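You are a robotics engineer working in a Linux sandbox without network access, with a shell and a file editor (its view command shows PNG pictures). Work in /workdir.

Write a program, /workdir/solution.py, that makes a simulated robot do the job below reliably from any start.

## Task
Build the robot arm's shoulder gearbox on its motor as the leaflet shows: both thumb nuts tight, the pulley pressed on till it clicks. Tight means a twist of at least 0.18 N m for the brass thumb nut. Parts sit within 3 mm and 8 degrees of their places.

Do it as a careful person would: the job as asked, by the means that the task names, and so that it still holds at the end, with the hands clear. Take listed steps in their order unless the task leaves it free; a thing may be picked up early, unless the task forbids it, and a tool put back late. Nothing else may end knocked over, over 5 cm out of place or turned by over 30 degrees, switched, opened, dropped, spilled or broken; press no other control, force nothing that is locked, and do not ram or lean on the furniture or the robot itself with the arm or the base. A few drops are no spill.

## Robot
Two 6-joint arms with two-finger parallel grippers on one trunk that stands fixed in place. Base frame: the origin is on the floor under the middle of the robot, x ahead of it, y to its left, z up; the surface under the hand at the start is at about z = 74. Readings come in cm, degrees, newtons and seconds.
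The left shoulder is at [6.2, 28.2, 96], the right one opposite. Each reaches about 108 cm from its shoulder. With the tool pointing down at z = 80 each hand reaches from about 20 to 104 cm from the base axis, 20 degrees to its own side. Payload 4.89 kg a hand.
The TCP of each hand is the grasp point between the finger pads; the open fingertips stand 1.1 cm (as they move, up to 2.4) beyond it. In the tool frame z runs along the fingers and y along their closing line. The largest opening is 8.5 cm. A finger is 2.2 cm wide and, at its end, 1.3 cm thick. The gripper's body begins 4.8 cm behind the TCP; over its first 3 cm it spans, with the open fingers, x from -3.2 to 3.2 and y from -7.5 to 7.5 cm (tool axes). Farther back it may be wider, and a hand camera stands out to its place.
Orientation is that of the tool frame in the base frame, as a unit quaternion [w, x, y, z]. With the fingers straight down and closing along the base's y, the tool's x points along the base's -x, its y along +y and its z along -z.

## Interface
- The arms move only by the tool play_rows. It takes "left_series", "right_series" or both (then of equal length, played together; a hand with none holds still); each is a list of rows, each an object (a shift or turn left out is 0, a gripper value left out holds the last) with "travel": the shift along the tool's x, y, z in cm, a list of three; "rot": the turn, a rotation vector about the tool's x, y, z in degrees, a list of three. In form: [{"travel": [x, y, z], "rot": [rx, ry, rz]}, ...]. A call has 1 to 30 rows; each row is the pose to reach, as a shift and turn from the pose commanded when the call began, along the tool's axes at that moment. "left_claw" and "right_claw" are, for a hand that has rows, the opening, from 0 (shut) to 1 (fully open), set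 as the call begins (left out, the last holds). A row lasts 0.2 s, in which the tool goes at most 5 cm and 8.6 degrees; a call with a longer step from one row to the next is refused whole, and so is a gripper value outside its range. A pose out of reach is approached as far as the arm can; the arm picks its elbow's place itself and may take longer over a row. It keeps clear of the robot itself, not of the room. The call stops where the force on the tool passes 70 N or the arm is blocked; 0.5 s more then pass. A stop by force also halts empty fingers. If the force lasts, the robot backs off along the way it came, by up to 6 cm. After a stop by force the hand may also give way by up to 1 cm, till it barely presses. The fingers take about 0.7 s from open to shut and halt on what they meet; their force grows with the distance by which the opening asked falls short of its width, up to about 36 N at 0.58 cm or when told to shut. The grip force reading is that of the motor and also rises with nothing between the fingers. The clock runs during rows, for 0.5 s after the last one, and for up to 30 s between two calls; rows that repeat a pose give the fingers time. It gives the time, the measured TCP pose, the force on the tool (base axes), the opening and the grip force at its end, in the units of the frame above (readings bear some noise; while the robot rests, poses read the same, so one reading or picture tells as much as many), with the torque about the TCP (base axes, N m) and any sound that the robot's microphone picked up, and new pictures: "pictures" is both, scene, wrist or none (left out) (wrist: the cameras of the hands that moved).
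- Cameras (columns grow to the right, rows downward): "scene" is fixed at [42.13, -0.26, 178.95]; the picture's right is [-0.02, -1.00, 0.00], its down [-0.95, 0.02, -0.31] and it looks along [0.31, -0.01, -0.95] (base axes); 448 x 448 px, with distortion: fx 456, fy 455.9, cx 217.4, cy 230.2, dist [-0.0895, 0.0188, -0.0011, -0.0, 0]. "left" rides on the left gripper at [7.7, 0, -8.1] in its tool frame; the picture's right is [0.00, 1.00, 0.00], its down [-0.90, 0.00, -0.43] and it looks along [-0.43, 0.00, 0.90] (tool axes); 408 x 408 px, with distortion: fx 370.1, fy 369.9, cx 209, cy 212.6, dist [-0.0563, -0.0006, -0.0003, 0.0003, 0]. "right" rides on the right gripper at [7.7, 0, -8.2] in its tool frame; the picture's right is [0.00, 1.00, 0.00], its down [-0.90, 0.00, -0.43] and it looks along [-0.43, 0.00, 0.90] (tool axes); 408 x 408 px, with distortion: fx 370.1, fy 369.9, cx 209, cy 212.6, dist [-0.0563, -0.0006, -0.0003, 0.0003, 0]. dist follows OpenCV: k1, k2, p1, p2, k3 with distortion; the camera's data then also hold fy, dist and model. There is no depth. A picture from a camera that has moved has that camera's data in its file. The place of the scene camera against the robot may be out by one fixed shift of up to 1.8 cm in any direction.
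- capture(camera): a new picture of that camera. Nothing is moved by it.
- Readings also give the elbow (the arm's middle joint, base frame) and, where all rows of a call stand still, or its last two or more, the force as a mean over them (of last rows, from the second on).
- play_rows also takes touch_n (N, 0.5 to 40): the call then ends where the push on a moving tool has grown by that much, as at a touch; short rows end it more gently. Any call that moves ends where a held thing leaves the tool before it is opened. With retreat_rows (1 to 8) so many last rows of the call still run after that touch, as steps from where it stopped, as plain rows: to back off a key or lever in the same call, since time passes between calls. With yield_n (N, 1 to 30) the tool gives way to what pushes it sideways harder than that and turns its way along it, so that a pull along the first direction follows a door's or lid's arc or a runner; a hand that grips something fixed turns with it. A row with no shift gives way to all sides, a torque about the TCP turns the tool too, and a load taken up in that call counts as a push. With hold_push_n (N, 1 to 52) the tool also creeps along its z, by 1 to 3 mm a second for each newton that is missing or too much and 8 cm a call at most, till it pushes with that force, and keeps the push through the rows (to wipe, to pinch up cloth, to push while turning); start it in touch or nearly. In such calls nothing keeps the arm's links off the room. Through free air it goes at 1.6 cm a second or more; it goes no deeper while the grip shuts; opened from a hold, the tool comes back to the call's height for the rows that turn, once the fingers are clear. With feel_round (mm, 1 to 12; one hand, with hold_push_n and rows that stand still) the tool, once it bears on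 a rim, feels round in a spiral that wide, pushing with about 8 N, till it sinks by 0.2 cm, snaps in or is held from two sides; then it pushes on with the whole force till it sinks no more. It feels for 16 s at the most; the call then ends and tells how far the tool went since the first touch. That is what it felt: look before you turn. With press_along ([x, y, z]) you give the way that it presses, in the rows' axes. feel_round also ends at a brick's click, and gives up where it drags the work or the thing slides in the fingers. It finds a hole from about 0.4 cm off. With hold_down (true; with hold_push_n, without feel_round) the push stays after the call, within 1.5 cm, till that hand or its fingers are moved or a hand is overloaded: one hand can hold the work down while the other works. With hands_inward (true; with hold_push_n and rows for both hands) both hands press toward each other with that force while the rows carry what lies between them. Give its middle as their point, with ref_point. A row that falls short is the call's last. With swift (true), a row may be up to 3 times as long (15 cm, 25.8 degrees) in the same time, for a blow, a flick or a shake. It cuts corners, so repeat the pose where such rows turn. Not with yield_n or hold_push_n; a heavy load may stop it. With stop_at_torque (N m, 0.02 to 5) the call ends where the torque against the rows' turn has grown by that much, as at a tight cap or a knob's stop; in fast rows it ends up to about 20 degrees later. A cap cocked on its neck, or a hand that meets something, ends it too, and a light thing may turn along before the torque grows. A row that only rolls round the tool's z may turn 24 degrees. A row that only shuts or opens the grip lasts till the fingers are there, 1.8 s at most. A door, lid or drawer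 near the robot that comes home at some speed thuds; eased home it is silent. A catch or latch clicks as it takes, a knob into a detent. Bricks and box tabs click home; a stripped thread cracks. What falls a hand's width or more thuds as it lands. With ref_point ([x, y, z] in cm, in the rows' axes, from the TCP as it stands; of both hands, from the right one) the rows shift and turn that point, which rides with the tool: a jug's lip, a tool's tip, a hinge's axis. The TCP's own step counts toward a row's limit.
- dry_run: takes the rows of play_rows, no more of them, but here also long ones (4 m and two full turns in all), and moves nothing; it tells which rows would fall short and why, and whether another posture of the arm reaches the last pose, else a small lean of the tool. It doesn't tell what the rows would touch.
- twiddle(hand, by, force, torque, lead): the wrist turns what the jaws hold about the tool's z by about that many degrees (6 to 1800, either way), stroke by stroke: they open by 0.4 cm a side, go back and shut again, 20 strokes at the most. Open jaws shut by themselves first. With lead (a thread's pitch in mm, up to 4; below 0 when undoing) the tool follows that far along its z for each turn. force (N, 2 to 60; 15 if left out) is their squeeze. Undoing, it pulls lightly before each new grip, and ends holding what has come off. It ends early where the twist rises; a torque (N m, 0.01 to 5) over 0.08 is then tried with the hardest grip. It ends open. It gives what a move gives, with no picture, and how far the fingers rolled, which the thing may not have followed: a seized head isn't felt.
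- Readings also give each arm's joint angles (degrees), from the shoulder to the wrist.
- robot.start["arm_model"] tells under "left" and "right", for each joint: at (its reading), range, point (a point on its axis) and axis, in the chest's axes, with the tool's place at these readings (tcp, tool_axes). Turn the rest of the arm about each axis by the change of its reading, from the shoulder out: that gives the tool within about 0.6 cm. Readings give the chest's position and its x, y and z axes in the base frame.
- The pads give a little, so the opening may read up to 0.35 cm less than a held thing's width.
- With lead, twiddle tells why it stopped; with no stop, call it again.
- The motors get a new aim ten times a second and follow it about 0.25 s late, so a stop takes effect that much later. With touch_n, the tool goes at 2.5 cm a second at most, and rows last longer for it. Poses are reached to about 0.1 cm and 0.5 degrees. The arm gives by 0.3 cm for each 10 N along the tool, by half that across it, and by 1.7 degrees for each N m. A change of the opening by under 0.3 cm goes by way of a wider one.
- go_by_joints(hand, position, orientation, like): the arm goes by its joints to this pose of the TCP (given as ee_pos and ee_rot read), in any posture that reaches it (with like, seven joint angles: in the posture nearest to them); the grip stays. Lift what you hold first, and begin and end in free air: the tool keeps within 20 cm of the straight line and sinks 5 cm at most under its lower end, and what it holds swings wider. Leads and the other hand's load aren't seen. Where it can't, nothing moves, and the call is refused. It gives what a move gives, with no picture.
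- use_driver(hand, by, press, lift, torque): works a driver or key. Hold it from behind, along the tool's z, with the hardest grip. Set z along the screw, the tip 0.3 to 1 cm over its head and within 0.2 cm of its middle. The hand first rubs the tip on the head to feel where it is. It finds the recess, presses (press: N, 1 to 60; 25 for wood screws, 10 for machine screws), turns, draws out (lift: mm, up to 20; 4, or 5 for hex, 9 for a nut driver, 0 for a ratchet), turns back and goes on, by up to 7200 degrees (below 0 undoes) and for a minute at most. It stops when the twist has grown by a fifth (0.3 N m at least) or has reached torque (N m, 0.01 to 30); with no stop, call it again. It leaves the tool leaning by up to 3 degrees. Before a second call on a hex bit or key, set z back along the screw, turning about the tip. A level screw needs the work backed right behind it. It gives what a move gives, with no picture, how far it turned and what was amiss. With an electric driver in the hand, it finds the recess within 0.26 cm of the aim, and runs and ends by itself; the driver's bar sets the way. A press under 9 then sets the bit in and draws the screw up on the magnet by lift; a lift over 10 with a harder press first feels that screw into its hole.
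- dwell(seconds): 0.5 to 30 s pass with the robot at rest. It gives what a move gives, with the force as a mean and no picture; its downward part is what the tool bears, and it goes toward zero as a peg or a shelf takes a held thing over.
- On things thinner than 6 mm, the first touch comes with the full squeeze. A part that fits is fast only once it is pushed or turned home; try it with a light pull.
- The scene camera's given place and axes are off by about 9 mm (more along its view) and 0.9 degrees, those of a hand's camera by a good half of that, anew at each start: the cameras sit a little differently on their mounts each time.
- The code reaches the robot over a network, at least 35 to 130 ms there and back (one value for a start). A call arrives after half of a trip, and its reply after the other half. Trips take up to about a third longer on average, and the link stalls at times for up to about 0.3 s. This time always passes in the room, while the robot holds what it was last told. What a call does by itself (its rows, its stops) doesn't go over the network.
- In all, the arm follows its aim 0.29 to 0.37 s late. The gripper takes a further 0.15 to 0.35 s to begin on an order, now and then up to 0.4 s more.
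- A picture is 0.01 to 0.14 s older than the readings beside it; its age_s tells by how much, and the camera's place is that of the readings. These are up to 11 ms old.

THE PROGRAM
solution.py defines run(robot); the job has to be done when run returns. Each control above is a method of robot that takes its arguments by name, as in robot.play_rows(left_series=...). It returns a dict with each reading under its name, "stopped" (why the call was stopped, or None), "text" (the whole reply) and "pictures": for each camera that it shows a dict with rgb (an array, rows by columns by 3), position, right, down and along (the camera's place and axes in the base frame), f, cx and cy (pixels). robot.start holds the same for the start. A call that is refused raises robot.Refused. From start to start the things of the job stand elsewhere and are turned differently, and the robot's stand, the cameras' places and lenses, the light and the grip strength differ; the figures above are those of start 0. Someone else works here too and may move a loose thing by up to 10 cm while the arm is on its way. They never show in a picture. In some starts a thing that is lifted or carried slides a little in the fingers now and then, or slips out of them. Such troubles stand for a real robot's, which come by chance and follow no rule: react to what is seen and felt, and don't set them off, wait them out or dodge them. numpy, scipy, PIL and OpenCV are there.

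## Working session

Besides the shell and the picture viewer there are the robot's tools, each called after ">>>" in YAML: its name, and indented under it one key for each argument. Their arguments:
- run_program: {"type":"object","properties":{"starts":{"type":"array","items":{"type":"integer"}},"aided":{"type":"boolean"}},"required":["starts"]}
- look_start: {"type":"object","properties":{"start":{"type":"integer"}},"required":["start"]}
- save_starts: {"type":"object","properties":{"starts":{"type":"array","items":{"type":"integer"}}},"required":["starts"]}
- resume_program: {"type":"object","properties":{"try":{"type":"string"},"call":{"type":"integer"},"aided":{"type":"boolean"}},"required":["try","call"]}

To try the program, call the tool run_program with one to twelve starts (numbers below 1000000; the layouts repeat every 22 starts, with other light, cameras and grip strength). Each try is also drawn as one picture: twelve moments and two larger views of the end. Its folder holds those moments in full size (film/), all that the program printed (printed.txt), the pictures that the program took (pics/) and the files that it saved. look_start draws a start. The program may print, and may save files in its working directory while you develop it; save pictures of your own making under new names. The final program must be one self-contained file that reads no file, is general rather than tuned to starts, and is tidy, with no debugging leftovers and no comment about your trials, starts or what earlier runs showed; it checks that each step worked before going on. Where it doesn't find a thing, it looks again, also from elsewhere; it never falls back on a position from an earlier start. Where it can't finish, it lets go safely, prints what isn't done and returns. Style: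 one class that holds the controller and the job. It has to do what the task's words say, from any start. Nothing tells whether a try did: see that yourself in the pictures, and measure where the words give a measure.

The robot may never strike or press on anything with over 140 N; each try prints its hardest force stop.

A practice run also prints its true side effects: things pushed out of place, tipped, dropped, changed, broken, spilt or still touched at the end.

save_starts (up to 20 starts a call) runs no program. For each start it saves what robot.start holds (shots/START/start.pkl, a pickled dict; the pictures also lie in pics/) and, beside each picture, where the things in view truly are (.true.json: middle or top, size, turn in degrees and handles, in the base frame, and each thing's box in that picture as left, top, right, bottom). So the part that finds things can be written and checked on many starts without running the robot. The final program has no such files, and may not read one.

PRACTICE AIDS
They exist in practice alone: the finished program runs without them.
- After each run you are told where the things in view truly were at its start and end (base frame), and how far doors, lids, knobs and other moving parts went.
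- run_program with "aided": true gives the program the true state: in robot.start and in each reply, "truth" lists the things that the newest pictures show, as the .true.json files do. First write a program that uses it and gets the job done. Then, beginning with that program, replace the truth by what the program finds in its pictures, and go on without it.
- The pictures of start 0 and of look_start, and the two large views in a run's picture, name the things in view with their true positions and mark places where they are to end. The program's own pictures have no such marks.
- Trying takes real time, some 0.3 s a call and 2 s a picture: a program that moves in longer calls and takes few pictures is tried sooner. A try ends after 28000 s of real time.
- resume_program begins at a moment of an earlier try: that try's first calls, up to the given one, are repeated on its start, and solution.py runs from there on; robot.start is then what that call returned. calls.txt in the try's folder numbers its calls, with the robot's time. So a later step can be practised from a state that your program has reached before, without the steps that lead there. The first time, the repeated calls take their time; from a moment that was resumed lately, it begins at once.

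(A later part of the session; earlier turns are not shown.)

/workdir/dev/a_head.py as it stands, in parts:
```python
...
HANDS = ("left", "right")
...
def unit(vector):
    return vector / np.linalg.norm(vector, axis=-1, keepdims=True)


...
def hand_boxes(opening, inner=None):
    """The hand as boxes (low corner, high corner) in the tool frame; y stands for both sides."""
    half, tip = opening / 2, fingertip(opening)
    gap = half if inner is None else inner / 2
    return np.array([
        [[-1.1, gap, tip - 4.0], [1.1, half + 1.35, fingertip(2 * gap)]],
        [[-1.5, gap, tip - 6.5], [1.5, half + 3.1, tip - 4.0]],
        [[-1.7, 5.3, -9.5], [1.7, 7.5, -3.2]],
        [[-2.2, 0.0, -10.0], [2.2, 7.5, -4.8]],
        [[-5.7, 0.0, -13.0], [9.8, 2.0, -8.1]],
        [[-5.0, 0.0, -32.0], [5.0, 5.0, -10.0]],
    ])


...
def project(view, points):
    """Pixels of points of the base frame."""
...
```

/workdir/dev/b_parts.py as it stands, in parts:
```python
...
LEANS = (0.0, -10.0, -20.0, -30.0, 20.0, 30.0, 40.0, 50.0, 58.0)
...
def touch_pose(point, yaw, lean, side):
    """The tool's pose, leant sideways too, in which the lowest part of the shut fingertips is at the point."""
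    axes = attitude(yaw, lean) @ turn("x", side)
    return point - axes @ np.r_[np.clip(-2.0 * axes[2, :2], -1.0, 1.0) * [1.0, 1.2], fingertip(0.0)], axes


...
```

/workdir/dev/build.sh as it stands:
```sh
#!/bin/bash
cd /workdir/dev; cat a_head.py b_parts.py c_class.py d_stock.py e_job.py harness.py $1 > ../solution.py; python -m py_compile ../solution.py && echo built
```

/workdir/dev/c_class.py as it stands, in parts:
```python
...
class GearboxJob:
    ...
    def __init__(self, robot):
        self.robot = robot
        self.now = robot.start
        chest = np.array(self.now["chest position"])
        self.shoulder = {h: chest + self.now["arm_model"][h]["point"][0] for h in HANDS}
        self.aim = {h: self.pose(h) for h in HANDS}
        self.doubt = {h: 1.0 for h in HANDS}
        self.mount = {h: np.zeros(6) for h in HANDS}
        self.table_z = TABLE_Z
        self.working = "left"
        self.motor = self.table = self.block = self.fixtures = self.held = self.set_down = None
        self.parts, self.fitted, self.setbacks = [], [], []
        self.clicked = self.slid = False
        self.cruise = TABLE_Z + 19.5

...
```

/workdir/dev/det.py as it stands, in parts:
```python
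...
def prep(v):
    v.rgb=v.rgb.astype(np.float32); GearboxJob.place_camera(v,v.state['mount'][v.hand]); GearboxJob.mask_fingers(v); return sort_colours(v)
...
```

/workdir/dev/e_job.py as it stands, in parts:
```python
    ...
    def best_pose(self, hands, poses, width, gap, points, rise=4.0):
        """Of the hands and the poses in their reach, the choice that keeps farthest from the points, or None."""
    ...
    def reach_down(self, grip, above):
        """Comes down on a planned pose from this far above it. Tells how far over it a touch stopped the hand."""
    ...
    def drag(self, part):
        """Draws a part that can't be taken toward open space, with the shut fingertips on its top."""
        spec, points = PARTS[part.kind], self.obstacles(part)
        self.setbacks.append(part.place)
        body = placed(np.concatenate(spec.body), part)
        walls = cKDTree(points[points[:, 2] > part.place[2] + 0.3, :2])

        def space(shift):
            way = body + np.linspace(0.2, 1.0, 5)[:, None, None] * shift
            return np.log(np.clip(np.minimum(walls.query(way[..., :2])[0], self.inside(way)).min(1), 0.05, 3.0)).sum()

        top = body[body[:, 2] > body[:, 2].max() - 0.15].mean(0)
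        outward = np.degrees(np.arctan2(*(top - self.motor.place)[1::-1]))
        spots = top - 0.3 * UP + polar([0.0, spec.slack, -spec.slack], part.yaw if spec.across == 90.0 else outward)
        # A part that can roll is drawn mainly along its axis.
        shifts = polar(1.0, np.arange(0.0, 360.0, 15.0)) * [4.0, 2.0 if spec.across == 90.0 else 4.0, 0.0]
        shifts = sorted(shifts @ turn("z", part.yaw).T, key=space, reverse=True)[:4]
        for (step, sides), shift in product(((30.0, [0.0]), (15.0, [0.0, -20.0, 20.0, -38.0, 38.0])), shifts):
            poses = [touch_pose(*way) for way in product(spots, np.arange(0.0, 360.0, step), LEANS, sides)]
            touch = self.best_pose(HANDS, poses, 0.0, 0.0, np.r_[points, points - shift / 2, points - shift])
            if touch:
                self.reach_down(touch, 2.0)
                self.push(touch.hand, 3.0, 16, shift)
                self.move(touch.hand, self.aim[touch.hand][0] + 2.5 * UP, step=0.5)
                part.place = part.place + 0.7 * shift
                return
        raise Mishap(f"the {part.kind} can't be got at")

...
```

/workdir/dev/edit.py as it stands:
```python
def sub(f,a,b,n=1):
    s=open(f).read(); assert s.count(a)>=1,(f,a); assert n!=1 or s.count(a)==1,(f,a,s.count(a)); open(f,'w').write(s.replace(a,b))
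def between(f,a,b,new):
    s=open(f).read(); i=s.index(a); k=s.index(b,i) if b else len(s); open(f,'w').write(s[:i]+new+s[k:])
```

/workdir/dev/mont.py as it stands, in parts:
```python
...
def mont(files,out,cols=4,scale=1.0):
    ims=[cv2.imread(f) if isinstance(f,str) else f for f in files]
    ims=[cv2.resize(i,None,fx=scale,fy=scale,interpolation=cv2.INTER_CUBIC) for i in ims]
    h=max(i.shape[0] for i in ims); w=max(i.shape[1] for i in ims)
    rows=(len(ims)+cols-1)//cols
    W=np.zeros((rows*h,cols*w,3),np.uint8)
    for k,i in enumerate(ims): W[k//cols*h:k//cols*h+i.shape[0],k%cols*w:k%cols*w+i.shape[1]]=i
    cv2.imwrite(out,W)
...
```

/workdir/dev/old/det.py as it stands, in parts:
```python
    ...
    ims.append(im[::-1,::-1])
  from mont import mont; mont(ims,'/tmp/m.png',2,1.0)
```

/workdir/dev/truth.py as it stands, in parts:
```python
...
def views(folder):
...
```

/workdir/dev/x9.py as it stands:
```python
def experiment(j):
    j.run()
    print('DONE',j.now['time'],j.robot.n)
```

```bash
cd /workdir/dev; cat > t34.py <<'E'
exec(open('det.py').read())
V=[v for v in views('../runs/035_start19') if 434<v.n<830]
P=np.array([110.4,28.1,75.0]); ims=[]
for v in V:
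    prep(v); x,y=project(v,P)
    if 0<x<408 and 0<y<408 and v.clear[int(y),int(x)]:
        print(v.n,v.hand,round(x),round(y),'steep',round(-unit(P-v.position)[2],2),'dist',np.linalg.norm(P-v.position).round())
        im=np.ascontiguousarray(v.rgb.astype(np.uint8)[...,::-1]); cv2.circle(im,(int(x),int(y)),22,(0,0,255),1); cv2.putText(im,str(v.n),(5,15),0,0.5,(0,255,255),1); ims.append(im)
mont(ims[:6],'/tmp/m.png',3,1.2)
E
python t34.py
```

```text
438 left 283 397 steep 0.46 dist 61.0
440 left 124 392 steep 0.46 dist 62.0
443 left 89 313 steep 0.74 dist 43.0
469 left 169 130 steep 0.99 dist 30.0
472 left 275 154 steep 0.82 dist 31.0
475 left 243 242 steep 0.73 dist 34.0
478 left 154 223 steep 0.9 dist 33.0
481 left 182 363 steep 0.46 dist 58.0
486 left 15 213 steep 0.75 dist 40.0
488 left 241 286 steep 0.74 dist 40.0
492 right 316 390 steep 0.39 dist 67.0
548 left 193 371 steep 0.75 dist 44.0
550 left 397 299 steep 0.69 dist 46.0
562 left 283 394 steep 0.46 dist 61.0
564 left 120 396 steep 0.46 dist 62.0
567 left 92 314 steep 0.74 dist 43.0
569 left 308 312 steep 0.71 dist 43.0
593 left 164 130 steep 0.99 dist 30.0
596 left 276 154 steep 0.81 dist 31.0
599 left 246 245 steep 0.73 dist 34.0
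602 left 152 225 steep 0.89 dist 33.0
605 left 183 363 steep 0.46 dist 58.0
610 left 14 215 steep 0.75 dist 40.0
612 left 242 285 steep 0.73 dist 40.0
616 right 319 389 steep 0.39 dist 66.0
672 left 193 372 steep 0.75 dist 44.0
674 left 398 300 steep 0.69 dist 46.0
686 left 281 395 steep 0.46 dist 61.0
688 left 123 394 steep 0.46 dist 62.0
691 left 87 314 steep 0.74 dist 43.0
693 left 309 310 steep 0.72 dist 43.0
721 left 169 128 steep 0.99 dist 30.0
724 left 274 156 steep 0.82 dist 31.0
727 left 242 242 steep 0.73 dist 34.0
730 left 153 225 steep 0.9 dist 33.0
733 left 183 363 steep 0.46 dist 58.0
738 left 12 214 steep 0.74 dist 40.0
740 left 241 287 steep 0.73 dist 40.0
744 right 319 388 steep 0.4 dist 66.0
817 left 190 372 steep 0.75 dist 44.0
819 left 396 297 steep 0.7 dist 46.0
```

View /tmp/m.png

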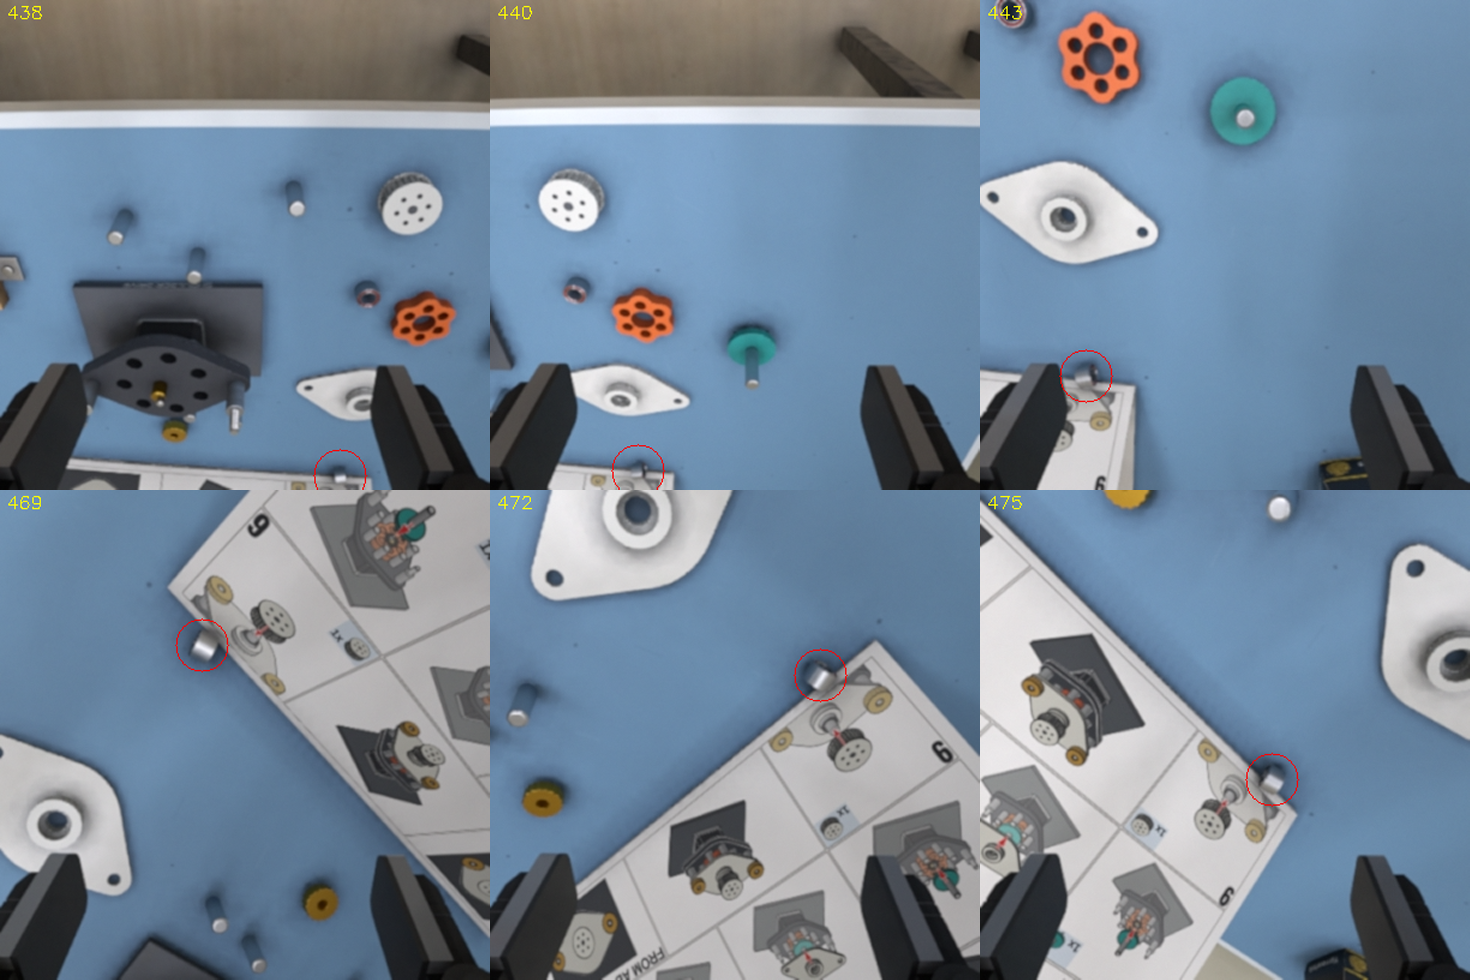

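```bash
cd /workdir/dev; cat > /tmp/e1.py <<'E'
import sys; sys.path.insert(0,'/workdir/dev')
from edit import *
sub('a_head.py','''        [[-1.5, gap, tip - 6.5], [1.5, half + 3.1, tip - 4.0]],
        [[-1.7, 5.3, -9.5], [1.7, 7.5, -3.2]],
''','''        [[-1.5, gap, tip - 6.5], [1.5, max(half + 3.1, 4.2), tip - 4.0]],
        [[-1.7, half + 1.0, -9.5], [1.7, 7.5, -3.2]],
''')
sub('c_class.py','self.parts, self.fitted, self.setbacks = [], [], []','self.parts, self.fitted, self.setbacks, self.blocked = [], [], [], []')
sub('e_job.py','''            poses = [touch_pose(*way) for way in product(spots, np.arange(0.0, 360.0, step), LEANS, sides)]
            touch = self.best_pose(HANDS, poses, 0.0, 0.0, np.r_[points, points - shift / 2, points - shift])
            if touch:
                self.reach_down(touch, 2.0)
''','''            poses = [touch_pose(*way) for way in product(spots, np.arange(0.0, 360.0, step), LEANS, sides)]
            for old in self.blocked:
                poses = [(position, axes) for position, axes in poses
                         if np.linalg.norm(position - old.position) > 3.0 or np.trace(axes.T @ old.axes) < 2.7]
            touch = self.best_pose(HANDS, poses, 0.0, 0.0, np.r_[points, points - shift / 2, points - shift])
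            if touch:
                if self.reach_down(touch, 2.0) > 0.9:
                    self.blocked.append(touch)
''')
E
python /tmp/e1.py; sed -n '/def drag/,/def holding/p' e_job.py; ./build.sh x9.py
```

```text
    def drag(self, part):
        """Draws a part that can't be taken toward open space, with the shut fingertips on its top."""
        spec, points = PARTS[part.kind], self.obstacles(part)
        self.setbacks.append(part.place)
        body = placed(np.concatenate(spec.body), part)
        walls = cKDTree(points[points[:, 2] > part.place[2] + 0.3, :2])

        def space(shift):
            way = body + np.linspace(0.2, 1.0, 5)[:, None, None] * shift
            return np.log(np.clip(np.minimum(walls.query(way[..., :2])[0], self.inside(way)).min(1), 0.05, 3.0)).sum()

        top = body[body[:, 2] > body[:, 2].max() - 0.15].mean(0)
        outward = np.degrees(np.arctan2(*(top - self.motor.place)[1::-1]))
        spots = top - 0.3 * UP + polar([0.0, spec.slack, -spec.slack], part.yaw if spec.across == 90.0 else outward)
        # A part that can roll is drawn mainly along its axis.
        shifts = polar(1.0, np.arange(0.0, 360.0, 15.0)) * [4.0, 2.0 if spec.across == 90.0 else 4.0, 0.0]
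        shifts = sorted(shifts @ turn("z", part.yaw).T, key=space, reverse=True)[:4]
        for (step, sides), shift in product(((30.0, [0.0]), (15.0, [0.0, -20.0, 20.0, -38.0, 38.0])), shifts):
            poses = [touch_pose(*way) for way in product(spots, np.arange(0.0, 360.0, step), LEANS, sides)]
            for old in self.blocked:
                poses = [(position, axes) for position, axes in poses
                         if np.linalg.norm(position - old.position) > 3.0 or np.trace(axes.T @ old.axes) < 2.7]
            touch = self.best_pose(HANDS, poses, 0.0, 0.0, np.r_[points, points - shift / 2, points - shift])
            if touch:
                if self.reach_down(touch, 2.0) > 0.9:
                    self.blocked.append(touch)
                self.push(touch.hand, 3.0, 16, shift)
                self.move(touch.hand, self.aim[touch.hand][0] + 2.5 * UP, step=0.5)
                part.place = part.place + 0.7 * shift
                return
        raise Mishap(f"the {part.kind} can't be got at")

    def holding(self, place, yaw):
built
```

>>> run_program:
  starts: [240,236,244,245,246,247,248,249,250,251,252,253]

```text
start 240: the program ran to its end; ended at 1527 s after 692 calls; force stops 0; side effects: none; picture: runs/036_start240/film.png
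truly, at the start (base frame, cm): steel bearing middle [86.9, 29.7, 74.6], turned 4.0 degrees; steel bearing middle [81.0, 22.8, 74.6], turned 106.0 degrees; orange lobed disc middle [74.5, 30.5, 74.6], turned 176.0 degrees; steel ring pin middle [70.0, 4.5, 75.7], turned -93.0 degrees; steel ring pin middle [92.4, -1.3, 75.7], turned -119.0 degrees; steel ring pin middle [79.0, -25.1, 75.7], turned 101.0 degrees; steel ring pin middle [96.8, -13.4, 75.7], turned 125.0 degrees; steel ring pin middle [83.4, -12.2, 75.7], turned -108.0 degrees; steel ring pin middle [85.6, -15.4, 75.7], turned 51.0 degrees; steel ring pin middle [70.1, -4.1, 75.7], turned -9.0 degrees; teal output rotor middle [86.8, 23.7, 76.8], turned 164.0 degrees; white gearbox cover middle [88.0, 44.8, 74.8], turned -105.0 degrees; brass thumb nut middle [71.5, 17.1, 74.7], turned 100.0 degrees; brass thumb nut middle [91.7, -8.8, 74.7], turned -86.0 degrees; white timing pulley middle [94.5, -22.4, 74.9], turned 13.0 degrees
truly, at the end (base frame, cm): white gearbox cover middle [85.9, 9.9, 83.7], turned -90.0 degrees; brass thumb nut middle [86.0, 4.2, 84.1], turned 59.0 degrees; brass thumb nut middle [86.0, 15.8, 84.1], turned -90.0 degrees; white timing pulley middle [86.0, 10.0, 86.1], turned 30.0 degrees
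Trouble: the cover did not go into its seat.
The gearbox is built: both nuts are tight and the pulley has clicked.

start 236: the program ran to its end; ended at 2022 s after 947 calls; force stops 0; side effects: none; picture: runs/036_start236/film.png
truly, at the start (base frame, cm): steel bearing middle [90.3, 22.2, 74.6], turned 147.0 degrees; steel bearing middle [81.0, 25.1, 74.6], turned -88.0 degrees; orange lobed disc middle [71.8, 7.2, 74.6], turned -169.0 degrees; steel ring pin middle [86.5, -6.8, 75.7], turned -136.0 degrees; steel ring pin middle [98.0, -14.2, 75.7], turned -39.0 degrees; steel ring pin middle [78.9, 18.6, 75.7], turned -132.0 degrees; steel ring pin middle [70.8, -14.3, 75.7], turned 35.0 degrees; steel ring pin middle [93.4, -10.2, 75.7], turned 110.0 degrees; steel ring pin middle [70.6, -2.1, 75.7], turned 4.0 degrees; steel ring pin middle [90.2, -6.9, 75.7], turned -56.0 degrees; teal output rotor middle [78.7, 34.5, 76.8], turned -163.0 degrees; white gearbox cover middle [91.5, 35.7, 74.8], turned 161.0 degrees; brass thumb nut middle [77.5, -31.3, 74.7], turned -9.0 degrees; brass thumb nut middle [98.5, 5.6, 74.7], turned -172.0 degrees; white timing pulley middle [89.2, -17.5, 74.9], turned -3.0 degrees; shoulder motor middle [86.0, 5.0, 79.3], turned -90.0 degrees
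truly, at the end (base frame, cm): steel ring pin middle [82.9, 5.7, 81.1], turned 137.0 degrees; white gearbox cover middle [86.0, 5.0, 83.7], turned 90.0 degrees; brass thumb nut middle [86.0, -0.8, 84.1], turned -31.0 degrees; brass thumb nut middle [86.0, 10.8, 84.1], turned -146.0 degrees; white timing pulley middle [86.0, 5.0, 86.1], turned 30.0 degrees
Trouble: the pin slipped out of the fingers.
Trouble: the pin slipped out of the fingers.
Trouble: the pin slipped out of the fingers.
Trouble: the nut slipped out of the fingers.
The gearbox is built: both nuts are tight and the pulley has clicked.

start 244: the program ran to its end; ended at 2041 s after 918 calls; force stops 0; side effects: none; picture: runs/036_start244/film.png
truly, at the start (base frame, cm): steel bearing middle [93.2, 27.1, 74.6], turned 91.0 degrees; steel bearing middle [73.7, 32.6, 74.6], turned 52.0 degrees; orange lobed disc middle [76.1, 9.5, 74.6], turned 170.0 degrees; steel ring pin middle [88.0, 29.9, 75.7], turned 156.0 degrees; steel ring pin middle [70.3, 11.4, 75.7], turned -68.0 degrees; steel ring pin middle [69.2, -7.4, 75.7], turned 100.0 degrees; steel ring pin middle [84.0, 2.6, 75.7], turned -72.0 degrees; steel ring pin middle [85.1, -15.0, 75.7], turned -87.0 degrees; steel ring pin middle [99.7, 10.9, 75.7], turned -79.0 degrees; steel ring pin middle [69.2, 4.9, 75.7], turned 141.0 degrees; teal output rotor middle [81.8, 37.3, 76.8], turned 145.0 degrees; white gearbox cover middle [95.4, 40.1, 74.8], turned -92.0 degrees; brass thumb nut middle [96.7, -15.2, 74.7], turned -50.0 degrees; brass thumb nut middle [79.6, 28.4, 74.7], turned 60.0 degrees; white timing pulley middle [98.2, 1.7, 74.9], turned -38.0 degrees
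truly, at the end (base frame, cm): steel ring pin middle [82.8, 15.7, 81.1], turned -17.0 degrees; white gearbox cover middle [86.0, 14.9, 83.7], turned -90.0 degrees; brass thumb nut middle [86.0, 20.8, 84.1], turned -47.0 degrees; brass thumb nut middle [86.0, 9.2, 84.1], turned 38.0 degrees; white timing pulley middle [86.0, 15.0, 86.1], turned -31.0 degrees
Trouble: the pin slipped out of the fingers.
Trouble: stopped in row 3 (left hand): the held thing left the tool; the commanded pose is now the measured one.
Trouble: the pin slipped out of the fingers.
Trouble: the pin slipped out of the fingers.
Trouble: the pin slipped out of the fingers.
Trouble: the rotor did not go into its seat.
Trouble: the bearing slipped out of the fingers.
The gearbox is built: both nuts are tight and the pulley has clicked.

start 245: the program ran to its end; ended at 1633 s after 770 calls; force stops 0; side effects: none; picture: runs/036_start245/film.png
truly, at the start (base frame, cm): steel bearing middle [84.6, -4.3, 74.6], turned -96.0 degrees; steel bearing middle [88.6, 24.0, 74.6], turned -107.0 degrees; orange lobed disc middle [91.5, 8.7, 74.6], turned 32.0 degrees; steel ring pin middle [62.0, 2.3, 75.7], turned -4.0 degrees; steel ring pin middle [78.6, -10.0, 75.7], turned 71.0 degrees; steel ring pin middle [89.2, -12.3, 75.7], turned -138.0 degrees; steel ring pin middle [69.9, 6.0, 75.7], turned -13.0 degrees; steel ring pin middle [89.8, -5.0, 75.7], turned -78.0 degrees; steel ring pin middle [90.5, 17.8, 75.7], turned 175.0 degrees; steel ring pin middle [68.3, -1.8, 75.7], turned 89.0 degrees; teal output rotor middle [88.0, 29.7, 76.8], turned -73.0 degrees; white gearbox cover middle [72.6, 32.4, 74.8], turned 67.0 degrees; brass thumb nut middle [65.7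, 10.5, 74.7], turned -156.0 degrees; brass thumb nut middle [63.7, -21.3, 74.7], turned -31.0 degrees; white timing pulley middle [90.4, -19.8, 74.9], turned -16.0 degrees; shoulder motor middle [81.0, 10.0, 79.3], turned -90.0 degrees
truly, at the end (base frame, cm): steel ring pin middle [77.9, 10.7, 81.1], turned -118.0 degrees; white gearbox cover middle [81.0, 10.0, 83.7], turned 90.0 degrees; brass thumb nut middle [81.0, 4.2, 84.1], turned -169.0 degrees; brass thumb nut middle [81.0, 15.8, 84.1], turned -15.0 degrees; white timing pulley middle [81.0, 10.0, 86.1], turned 31.0 degrees
Trouble: the disc slipped out of the fingers.
Trouble: the pin slipped out of the fingers.
Trouble: the rotor slipped out of the fingers.
Trouble: the pulley slipped out of the fingers.
The gearbox is built: both nuts are tight and the pulley has clicked.

start 246: the program ran to its end; ended at 1269 s after 562 calls; force stops 0; side effects: none; picture: runs/036_start246/film.png
truly, at the start (base frame, cm): steel bearing middle [70.0, 16.2, 74.6], turned -122.0 degrees; steel bearing middle [85.5, 6.7, 74.6], turned 28.0 degrees; orange lobed disc middle [77.6, 18.6, 74.6], turned -101.0 degrees; steel ring pin middle [65.8, -20.4, 75.7], turned 52.0 degrees; steel ring pin middle [68.5, -13.0, 75.7], turned 90.0 degrees; steel ring pin middle [92.7, -9.3, 75.7], turned 119.0 degrees; steel ring pin middle [64.8, -12.0, 75.7], turned -123.0 degrees; steel ring pin middle [65.1, -8.2, 75.7], turned -79.0 degrees; steel ring pin middle [82.3, -28.1, 75.7], turned -129.0 degrees; steel ring pin middle [64.8, -30.0, 75.7], turned -115.0 degrees; teal output rotor middle [77.4, 27.0, 76.8], turned 156.0 degrees; white gearbox cover middle [67.8, 2.5, 74.8],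 turned 70.0 degrees; brass thumb nut middle [90.6, -38.3, 74.7], turned 118.0 degrees; brass thumb nut middle [91.1, 1.6, 74.7], turned -179.0 degrees; white timing pulley middle [92.8, -27.9, 74.9], turned 43.0 degrees; shoulder motor middle [81.0, -5.0, 79.3], turned -90.0 degrees
truly, at the end (base frame, cm): steel bearing middle [81.0, -4.9, 84.4], turned 89.0 degrees; steel ring pin middle [77.9, -4.3, 81.1], turned -114.0 degrees; teal output rotor middle [81.0, -5.0, 83.5], turned 151.0 degrees; white gearbox cover middle [81.0, -5.0, 83.7], turned 90.0 degrees; brass thumb nut middle [81.0, -10.8, 84.1], turned 105.0 degrees; brass thumb nut middle [81.0, 0.8, 84.1], turned -152.0 degrees; white timing pulley middle [81.0, -5.0, 86.1], turned 30.0 degrees
The gearbox is built: both nuts are tight and the pulley has clicked.

start 247: the program ran to its end; ended at 1281 s after 568 calls; force stops 0; side effects: none; picture: runs/036_start247/film.png
truly, at the start (base frame, cm): steel bearing middle [79.0, -11.5, 74.6], turned -4.0 degrees; steel bearing middle [91.3, -11.0, 74.6], turned -155.0 degrees; orange lobed disc middle [70.7, 31.0, 74.6], turned 28.0 degrees; steel ring pin middle [87.5, -19.9, 75.7], turned 91.0 degrees; steel ring pin middle [71.9, 5.5, 75.7], turned -161.0 degrees; steel ring pin middle [65.3, -4.4, 75.7], turned -68.0 degrees; steel ring pin middle [66.8, -33.2, 75.7], turned -104.0 degrees; steel ring pin middle [68.1, 1.0, 75.7], turned 151.0 degrees; steel ring pin middle [72.8, -4.2, 75.7], turned -139.0 degrees; steel ring pin middle [95.5, -5.1, 75.7], turned 125.0 degrees; teal output rotor middle [79.7, 15.7, 76.8], turned -18.0 degrees; white gearbox cover middle [91.3, 19.2, 74.8], turned -120.0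 degrees; brass thumb nut middle [89.4, -28.3, 74.7], turned -157.0 degrees; brass thumb nut middle [70.0, 13.1, 74.7], turned 102.0 degrees; white timing pulley middle [61.8, -11.2, 74.9], turned -20.0 degrees; shoulder motor middle [81.0, 0.0, 79.3], turned -90.0 degrees
truly, at the end (base frame, cm): steel bearing middle [81.0, 0.0, 84.4], turned -14.0 degrees; steel ring pin middle [77.9, 0.7, 81.1], turned -74.0 degrees; steel ring pin middle [78.5, -2.0, 81.1], turned 64.0 degrees; teal output rotor middle [81.0, 0.0, 83.5], turned -31.0 degrees; white gearbox cover middle [81.0, 0.0, 83.7], turned -90.0 degrees; brass thumb nut middle [81.0, 5.8, 84.1], turned -142.0 degrees; brass thumb nut middle [81.0, -5.8, 84.1], turned 47.0 degrees; white timing pulley middle [81.0, 0.0, 86.1], turned -30.0 degrees
The gearbox is built: both nuts are tight and the pulley has clicked.

start 248: the program ran to its end; ended at 1485 s after 657 calls; force stops 0; side effects: none; picture: runs/036_start248/film.png
truly, at the start (base frame, cm): steel bearing middle [74.6, 22.4, 74.6], turned -160.0 degrees; steel bearing middle [72.5, 27.9, 74.6], turned 43.0 degrees; orange lobed disc middle [65.5, 1.3, 74.6], turned 148.0 degrees; steel ring pin middle [68.7, -11.6, 75.7], turned -76.0 degrees; steel ring pin middle [91.7, -31.6, 75.7], turned -41.0 degrees; steel ring pin middle [80.8, 13.8, 75.7], turned -126.0 degrees; steel ring pin middle [70.8, -6.6, 75.7], turned 16.0 degrees; steel ring pin middle [87.6, -35.0, 75.7], turned -129.0 degrees; steel ring pin middle [87.3, -11.0, 75.7], turned -164.0 degrees; steel ring pin middle [77.5, -37.5, 75.7], turned 166.0 degrees; teal output rotor middle [92.2, -3.3, 76.8], turned 167.0 degrees; white gearbox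 cover middle [89.9, 24.9, 74.8], turned -105.0 degrees; brass thumb nut middle [85.9, -27.8, 74.7], turned -69.0 degrees; brass thumb nut middle [91.7, -13.1, 74.7], turned 180.0 degrees; white timing pulley middle [81.7, -14.5, 74.9], turned -83.0 degrees; shoulder motor middle [81.0, 0.0, 79.3], turned -90.0 degrees
truly, at the end (base frame, cm): steel bearing middle [81.0, 0.0, 84.4], turned -157.0 degrees; steel ring pin middle [77.9, 0.7, 81.1], turned -99.0 degrees; teal output rotor middle [81.0, 0.0, 83.5], turned -149.0 degrees; white gearbox cover middle [81.0, 0.0, 83.7], turned -90.0 degrees; brass thumb nut middle [81.0, 5.8, 84.1], turned -61.0 degrees; brass thumb nut middle [81.0, -5.8, 84.1], turned 147.0 degrees; white timing pulley middle [81.0, 0.0, 86.1], turned -90.0 degrees
Trouble: the fingers missed the rotor.
Trouble: the bearing slipped out of the fingers.
The gearbox is built: both nuts are tight and the pulley has clicked.

start 249: the program ran to its end; ended at 44 s after 20 calls; force stops 0; side effects: none; picture: runs/036_start249/film.png
truly, at the start (base frame, cm): steel bearing middle [72.4, 19.6, 74.6], turned 160.0 degrees; steel bearing middle [74.2, 29.6, 74.6], turned -142.0 degrees; orange lobed disc middle [81.5, 39.0, 74.6], turned -14.0 degrees; steel ring pin middle [86.5, -10.8, 75.7], turned -62.0 degrees; steel ring pin middle [72.3, -17.3, 75.7], turned -48.0 degrees; steel ring pin middle [78.5, 22.2, 75.7], turned 13.0 degrees; steel ring pin middle [68.9, -10.3, 75.7], turned -156.0 degrees; steel ring pin middle [85.4, -3.9, 75.7], turned 77.0 degrees; steel ring pin middle [86.6, 25.0, 75.7], turned 21.0 degrees; steel ring pin middle [82.2, 25.8, 75.7], turned -175.0 degrees; teal output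 rotor middle [70.9, 9.3, 76.8], turned -93.0 degrees; white gearbox cover middle [106.7, 37.1, 74.8], turned -9.0 degrees; brass thumb nut middle [72.6, 2.0, 74.7], turned 82.0 degrees; brass thumb nut middle [99.7, 5.4, 74.7], turned 114.0 degrees; white timing pulley middle [100.2, -7.8, 74.9], turned 168.0 degrees; shoulder motor middle [86.0, 10.0, 79.3], turned -90.0 degrees
truly, at the end (base frame, cm): steel bearing middle [72.4, 19.6, 74.6], turned 160.0 degrees; steel bearing middle [74.2, 29.6, 74.6], turned -142.0 degrees; orange lobed disc middle [81.5, 39.0, 74.6], turned -14.0 degrees; steel ring pin middle [86.5, -10.8, 75.7], turned -62.0 degrees; steel ring pin middle [72.3, -17.3, 75.7], turned -48.0 degrees; steel ring pin middle [78.5, 22.2, 75.7], turned 13.0 degrees; steel ring pin middle [68.9, -10.3, 75.7], turned -156.0 degrees; steel ring pin middle [85.4, -3.9, 75.7], turned 77.0 degrees; steel ring pin middle [86.6, 25.0, 75.7], turned 21.0 degrees; steel ring pin middle [82.2, 25.8, 75.7], turned -175.0 degrees; teal output rotor middle [70.9, 9.3, 76.8], turned -93.0 degrees; white gearbox cover middle [106.7, 37.1, 74.8], turned -9.0 degrees; brass thumb nut middle [72.6, 2.0, 74.7], turned 82.0 degrees; brass thumb nut middle [99.7, 5.4, 74.7], turned 114.0 degrees; white timing pulley middle [100.2, -7.8, 74.9], turned 168.0 degrees
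The gearbox is not finished, because the motor was not found. Not fitted: 2 x bearing, 1 x disc, 7 x pin, 1 x rotor, 1 x cover, 2 x nut, 1 x pulley.

start 250: the program ran to its end; ended at 1216 s after 535 calls; force stops 0; side effects: none; picture: runs/036_start250/film.png
truly, at the start (base frame, cm): steel bearing middle [90.6, -12.0, 74.6], turned 166.0 degrees; steel bearing middle [70.2, 4.5, 74.6], turned -11.0 degrees; orange lobed disc middle [83.6, -20.5, 74.6], turned 67.0 degrees; steel ring pin middle [80.2, -39.0, 75.7], turned -66.0 degrees; steel ring pin middle [72.7, -11.8, 75.7], turned -125.0 degrees; steel ring pin middle [67.8, -10.5, 75.7], turned -163.0 degrees; steel ring pin middle [71.6, -1.4, 75.7], turned -153.0 degrees; steel ring pin middle [89.5, -6.0, 75.7], turned 124.0 degrees; steel ring pin middle [63.9, -26.1, 75.7], turned 107.0 degrees; steel ring pin middle [64.4, -30.5, 75.7], turned -56.0 degrees; teal output rotor middle [71.6, 28.7, 76.8], turned -89.0 degrees; white gearbox cover middle [79.5, 14.4, 74.8], turned -151.0 degrees; brass thumb nut middle [71.1, -42.4, 74.7], turned 119.0 degrees; brass thumb nut middle [65.8, -21.1, 74.7], turned 179.0 degrees; white timing pulley middle [90.3, -30.8, 74.9], turned 118.0 degrees; shoulder motor middle [81.0, -5.0, 79.3], turned -90.0 degrees
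truly, at the end (base frame, cm): steel bearing middle [81.0, -5.0, 84.4], turned -24.0 degrees; teal output rotor middle [81.0, -5.0, 83.5], turned -92.0 degrees; white gearbox cover middle [81.0, -5.0, 83.7], turned -90.0 degrees; brass thumb nut middle [81.0, -10.8, 84.1], turned 103.0 degrees; brass thumb nut middle [81.0, 0.8, 84.1], turned 152.0 degrees; white timing pulley middle [81.0, -5.0, 86.1], turned 150.0 degrees
The gearbox is built: both nuts are tight and the pulley has clicked.

start 251: the program ran to its end; ended at 1419 s after 704 calls; force stops 0; side effects: none; picture: runs/036_start251/film.png
truly, at the start (base frame, cm): steel bearing middle [73.8, 34.3, 74.6], turned 73.0 degrees; steel bearing middle [69.2, 26.3, 74.6], turned 97.0 degrees; orange lobed disc middle [91.6, 29.2, 74.6], turned 171.0 degrees; steel ring pin middle [67.0, -1.5, 75.7], turned 62.0 degrees; steel ring pin middle [81.5, -16.9, 75.7], turned 121.0 degrees; steel ring pin middle [87.1, -1.7, 75.7], turned 99.0 degrees; steel ring pin middle [76.6, 2.1, 74.8], turned -94.0 degrees; steel ring pin middle [76.7, 11.9, 75.7], turned 24.0 degrees; steel ring pin middle [73.4, 2.1, 75.7], turned 130.0 degrees; steel ring pin middle [87.4, -11.1, 75.7], turned 95.0 degrees; teal output rotor middle [71.2, 16.5, 76.8], turned 41.0 degrees; white gearbox cover middle [86.7, 44.2, 74.8], turned 49.0 degrees; brass thumb nut middle [98.4, 20.7, 74.7], turned -155.0 degrees; brass thumb nut middle [98.5, 9.4, 74.7], turned -62.0 degrees; white timing pulley middle [72.1, -7.1, 74.9], turned -168.0 degrees; shoulder motor middle [86.0, 15.0, 79.3], turned -90.0 degrees
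truly, at the end (base frame, cm): steel ring pin middle [83.5, 13.0, 81.1], turned -39.0 degrees; steel ring pin middle [82.9, 15.7, 81.1], turned 160.0 degrees; white gearbox cover middle [86.0, 15.1, 83.7], turned 90.0 degrees; brass thumb nut middle [86.0, 9.2, 84.1], turned -163.0 degrees; brass thumb nut middle [86.0, 20.8, 84.1], turned -140.0 degrees; white timing pulley middle [86.0, 15.0, 86.1], turned -150.0 degrees
The gearbox is built: both nuts are tight and the pulley has clicked.

start 252: the program ran to its end; ended at 1469 s after 628 calls; force stops 0; side effects: none; picture: runs/036_start252/film.png
truly, at the start (base frame, cm): steel bearing middle [77.3, -1.7, 74.6], turned -5.0 degrees; steel bearing middle [73.9, 23.8, 74.6], turned 93.0 degrees; orange lobed disc middle [72.7, 15.1, 74.6], turned 48.0 degrees; steel ring pin middle [87.5, -10.1, 75.7], turned 28.0 degrees; steel ring pin middle [69.6, -4.0, 75.7], turned 22.0 degrees; steel ring pin middle [99.7, -16.4, 75.7], turned -94.0 degrees; steel ring pin middle [73.5, 6.0, 75.7], turned 112.0 degrees; steel ring pin middle [73.9, -6.7, 75.7], turned -106.0 degrees; steel ring pin middle [75.7, -26.7, 75.7], turned 160.0 degrees; steel ring pin middle [71.9, -0.2, 75.7], turned 68.0 degrees; teal output rotor middle [83.3, 26.9, 76.8], turned 45.0 degrees; white gearbox cover middle [93.5, 38.5, 74.8], turned 168.0 degrees; brass thumb nut middle [96.6, 12.0, 74.7], turned 169.0 degrees; brass thumb nut middle [69.9, -15.3, 74.7], turned 154.0 degrees; white timing pulley middle [90.4, -29.7, 74.9], turned -62.0 degrees; shoulder motor middle [86.0, 5.0, 79.3], turned -90.0 degrees
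truly, at the end (base frame, cm): steel ring pin middle [82.8, 5.7, 81.1], turned 92.0 degrees; white gearbox cover middle [85.9, 5.0, 83.7], turned 90.0 degrees; brass thumb nut middle [85.9, 10.8, 84.1], turned -135.0 degrees; brass thumb nut middle [86.0, -0.8, 84.1], turned 152.0 degrees; white timing pulley middle [86.0, 5.0, 86.1], turned -30.0 degrees
The gearbox is built: both nuts are tight and the pulley has clicked.

start 253: the program ran to its end; ended at 1856 s after 755 calls; force stops 0; side effects: none; picture: runs/036_start253/film.png
truly, at the start (base frame, cm): steel bearing middle [69.1, -1.3, 74.6], turned 132.0 degrees; steel bearing middle [92.7, 35.6, 74.6], turned -33.0 degrees; orange lobed disc middle [68.0, 25.0, 74.6], turned -165.0 degrees; steel ring pin middle [99.6, -10.0, 75.7], turned 142.0 degrees; steel ring pin middle [69.7, 17.4, 75.7], turned -87.0 degrees; steel ring pin middle [69.7, 6.7, 75.7], turned 8.0 degrees; steel ring pin middle [79.6, -3.4, 75.7], turned 145.0 degrees; steel ring pin middle [95.4, 14.7, 75.7], turned -19.0 degrees; steel ring pin middle [72.0, 13.5, 75.7], turned -101.0 degrees; steel ring pin middle [80.3, -14.1, 75.7], turned 81.0 degrees; teal output rotor middle [69.4, 38.2, 76.8], turned -39.0 degrees; white gearbox cover middle [81.5, 31.9, 74.8], turned 173.0 degrees; brass thumb nut middle [65.2, 3.2, 74.7], turned -90.0 degrees; brass thumb nut middle [88.8, -9.6, 74.7], turned 118.0 degrees; white timing pulley middle [92.3, 1.8, 74.9], turned 133.0 degrees; shoulder motor middle [81.0, 10.0, 79.3], turned -90.0 degrees
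truly, at the end (base frame, cm): steel ring pin middle [78.5, 8.0, 81.1], turned 87.0 degrees; steel ring pin middle [77.8, 10.7, 81.1], turned 101.0 degrees; white gearbox cover middle [81.0, 10.1, 83.7], turned 90.0 degrees; brass thumb nut middle [81.0, 4.2, 84.1], turned -120.0 degrees; brass thumb nut middle [81.0, 15.8, 84.1], turned 163.0 degrees; white timing pulley middle [81.0, 10.0, 86.1], turned -150.0 degrees
Trouble: the bearing is not seen in its seat.
The gearbox is built: both nuts are tight and the pulley has clicked.
```

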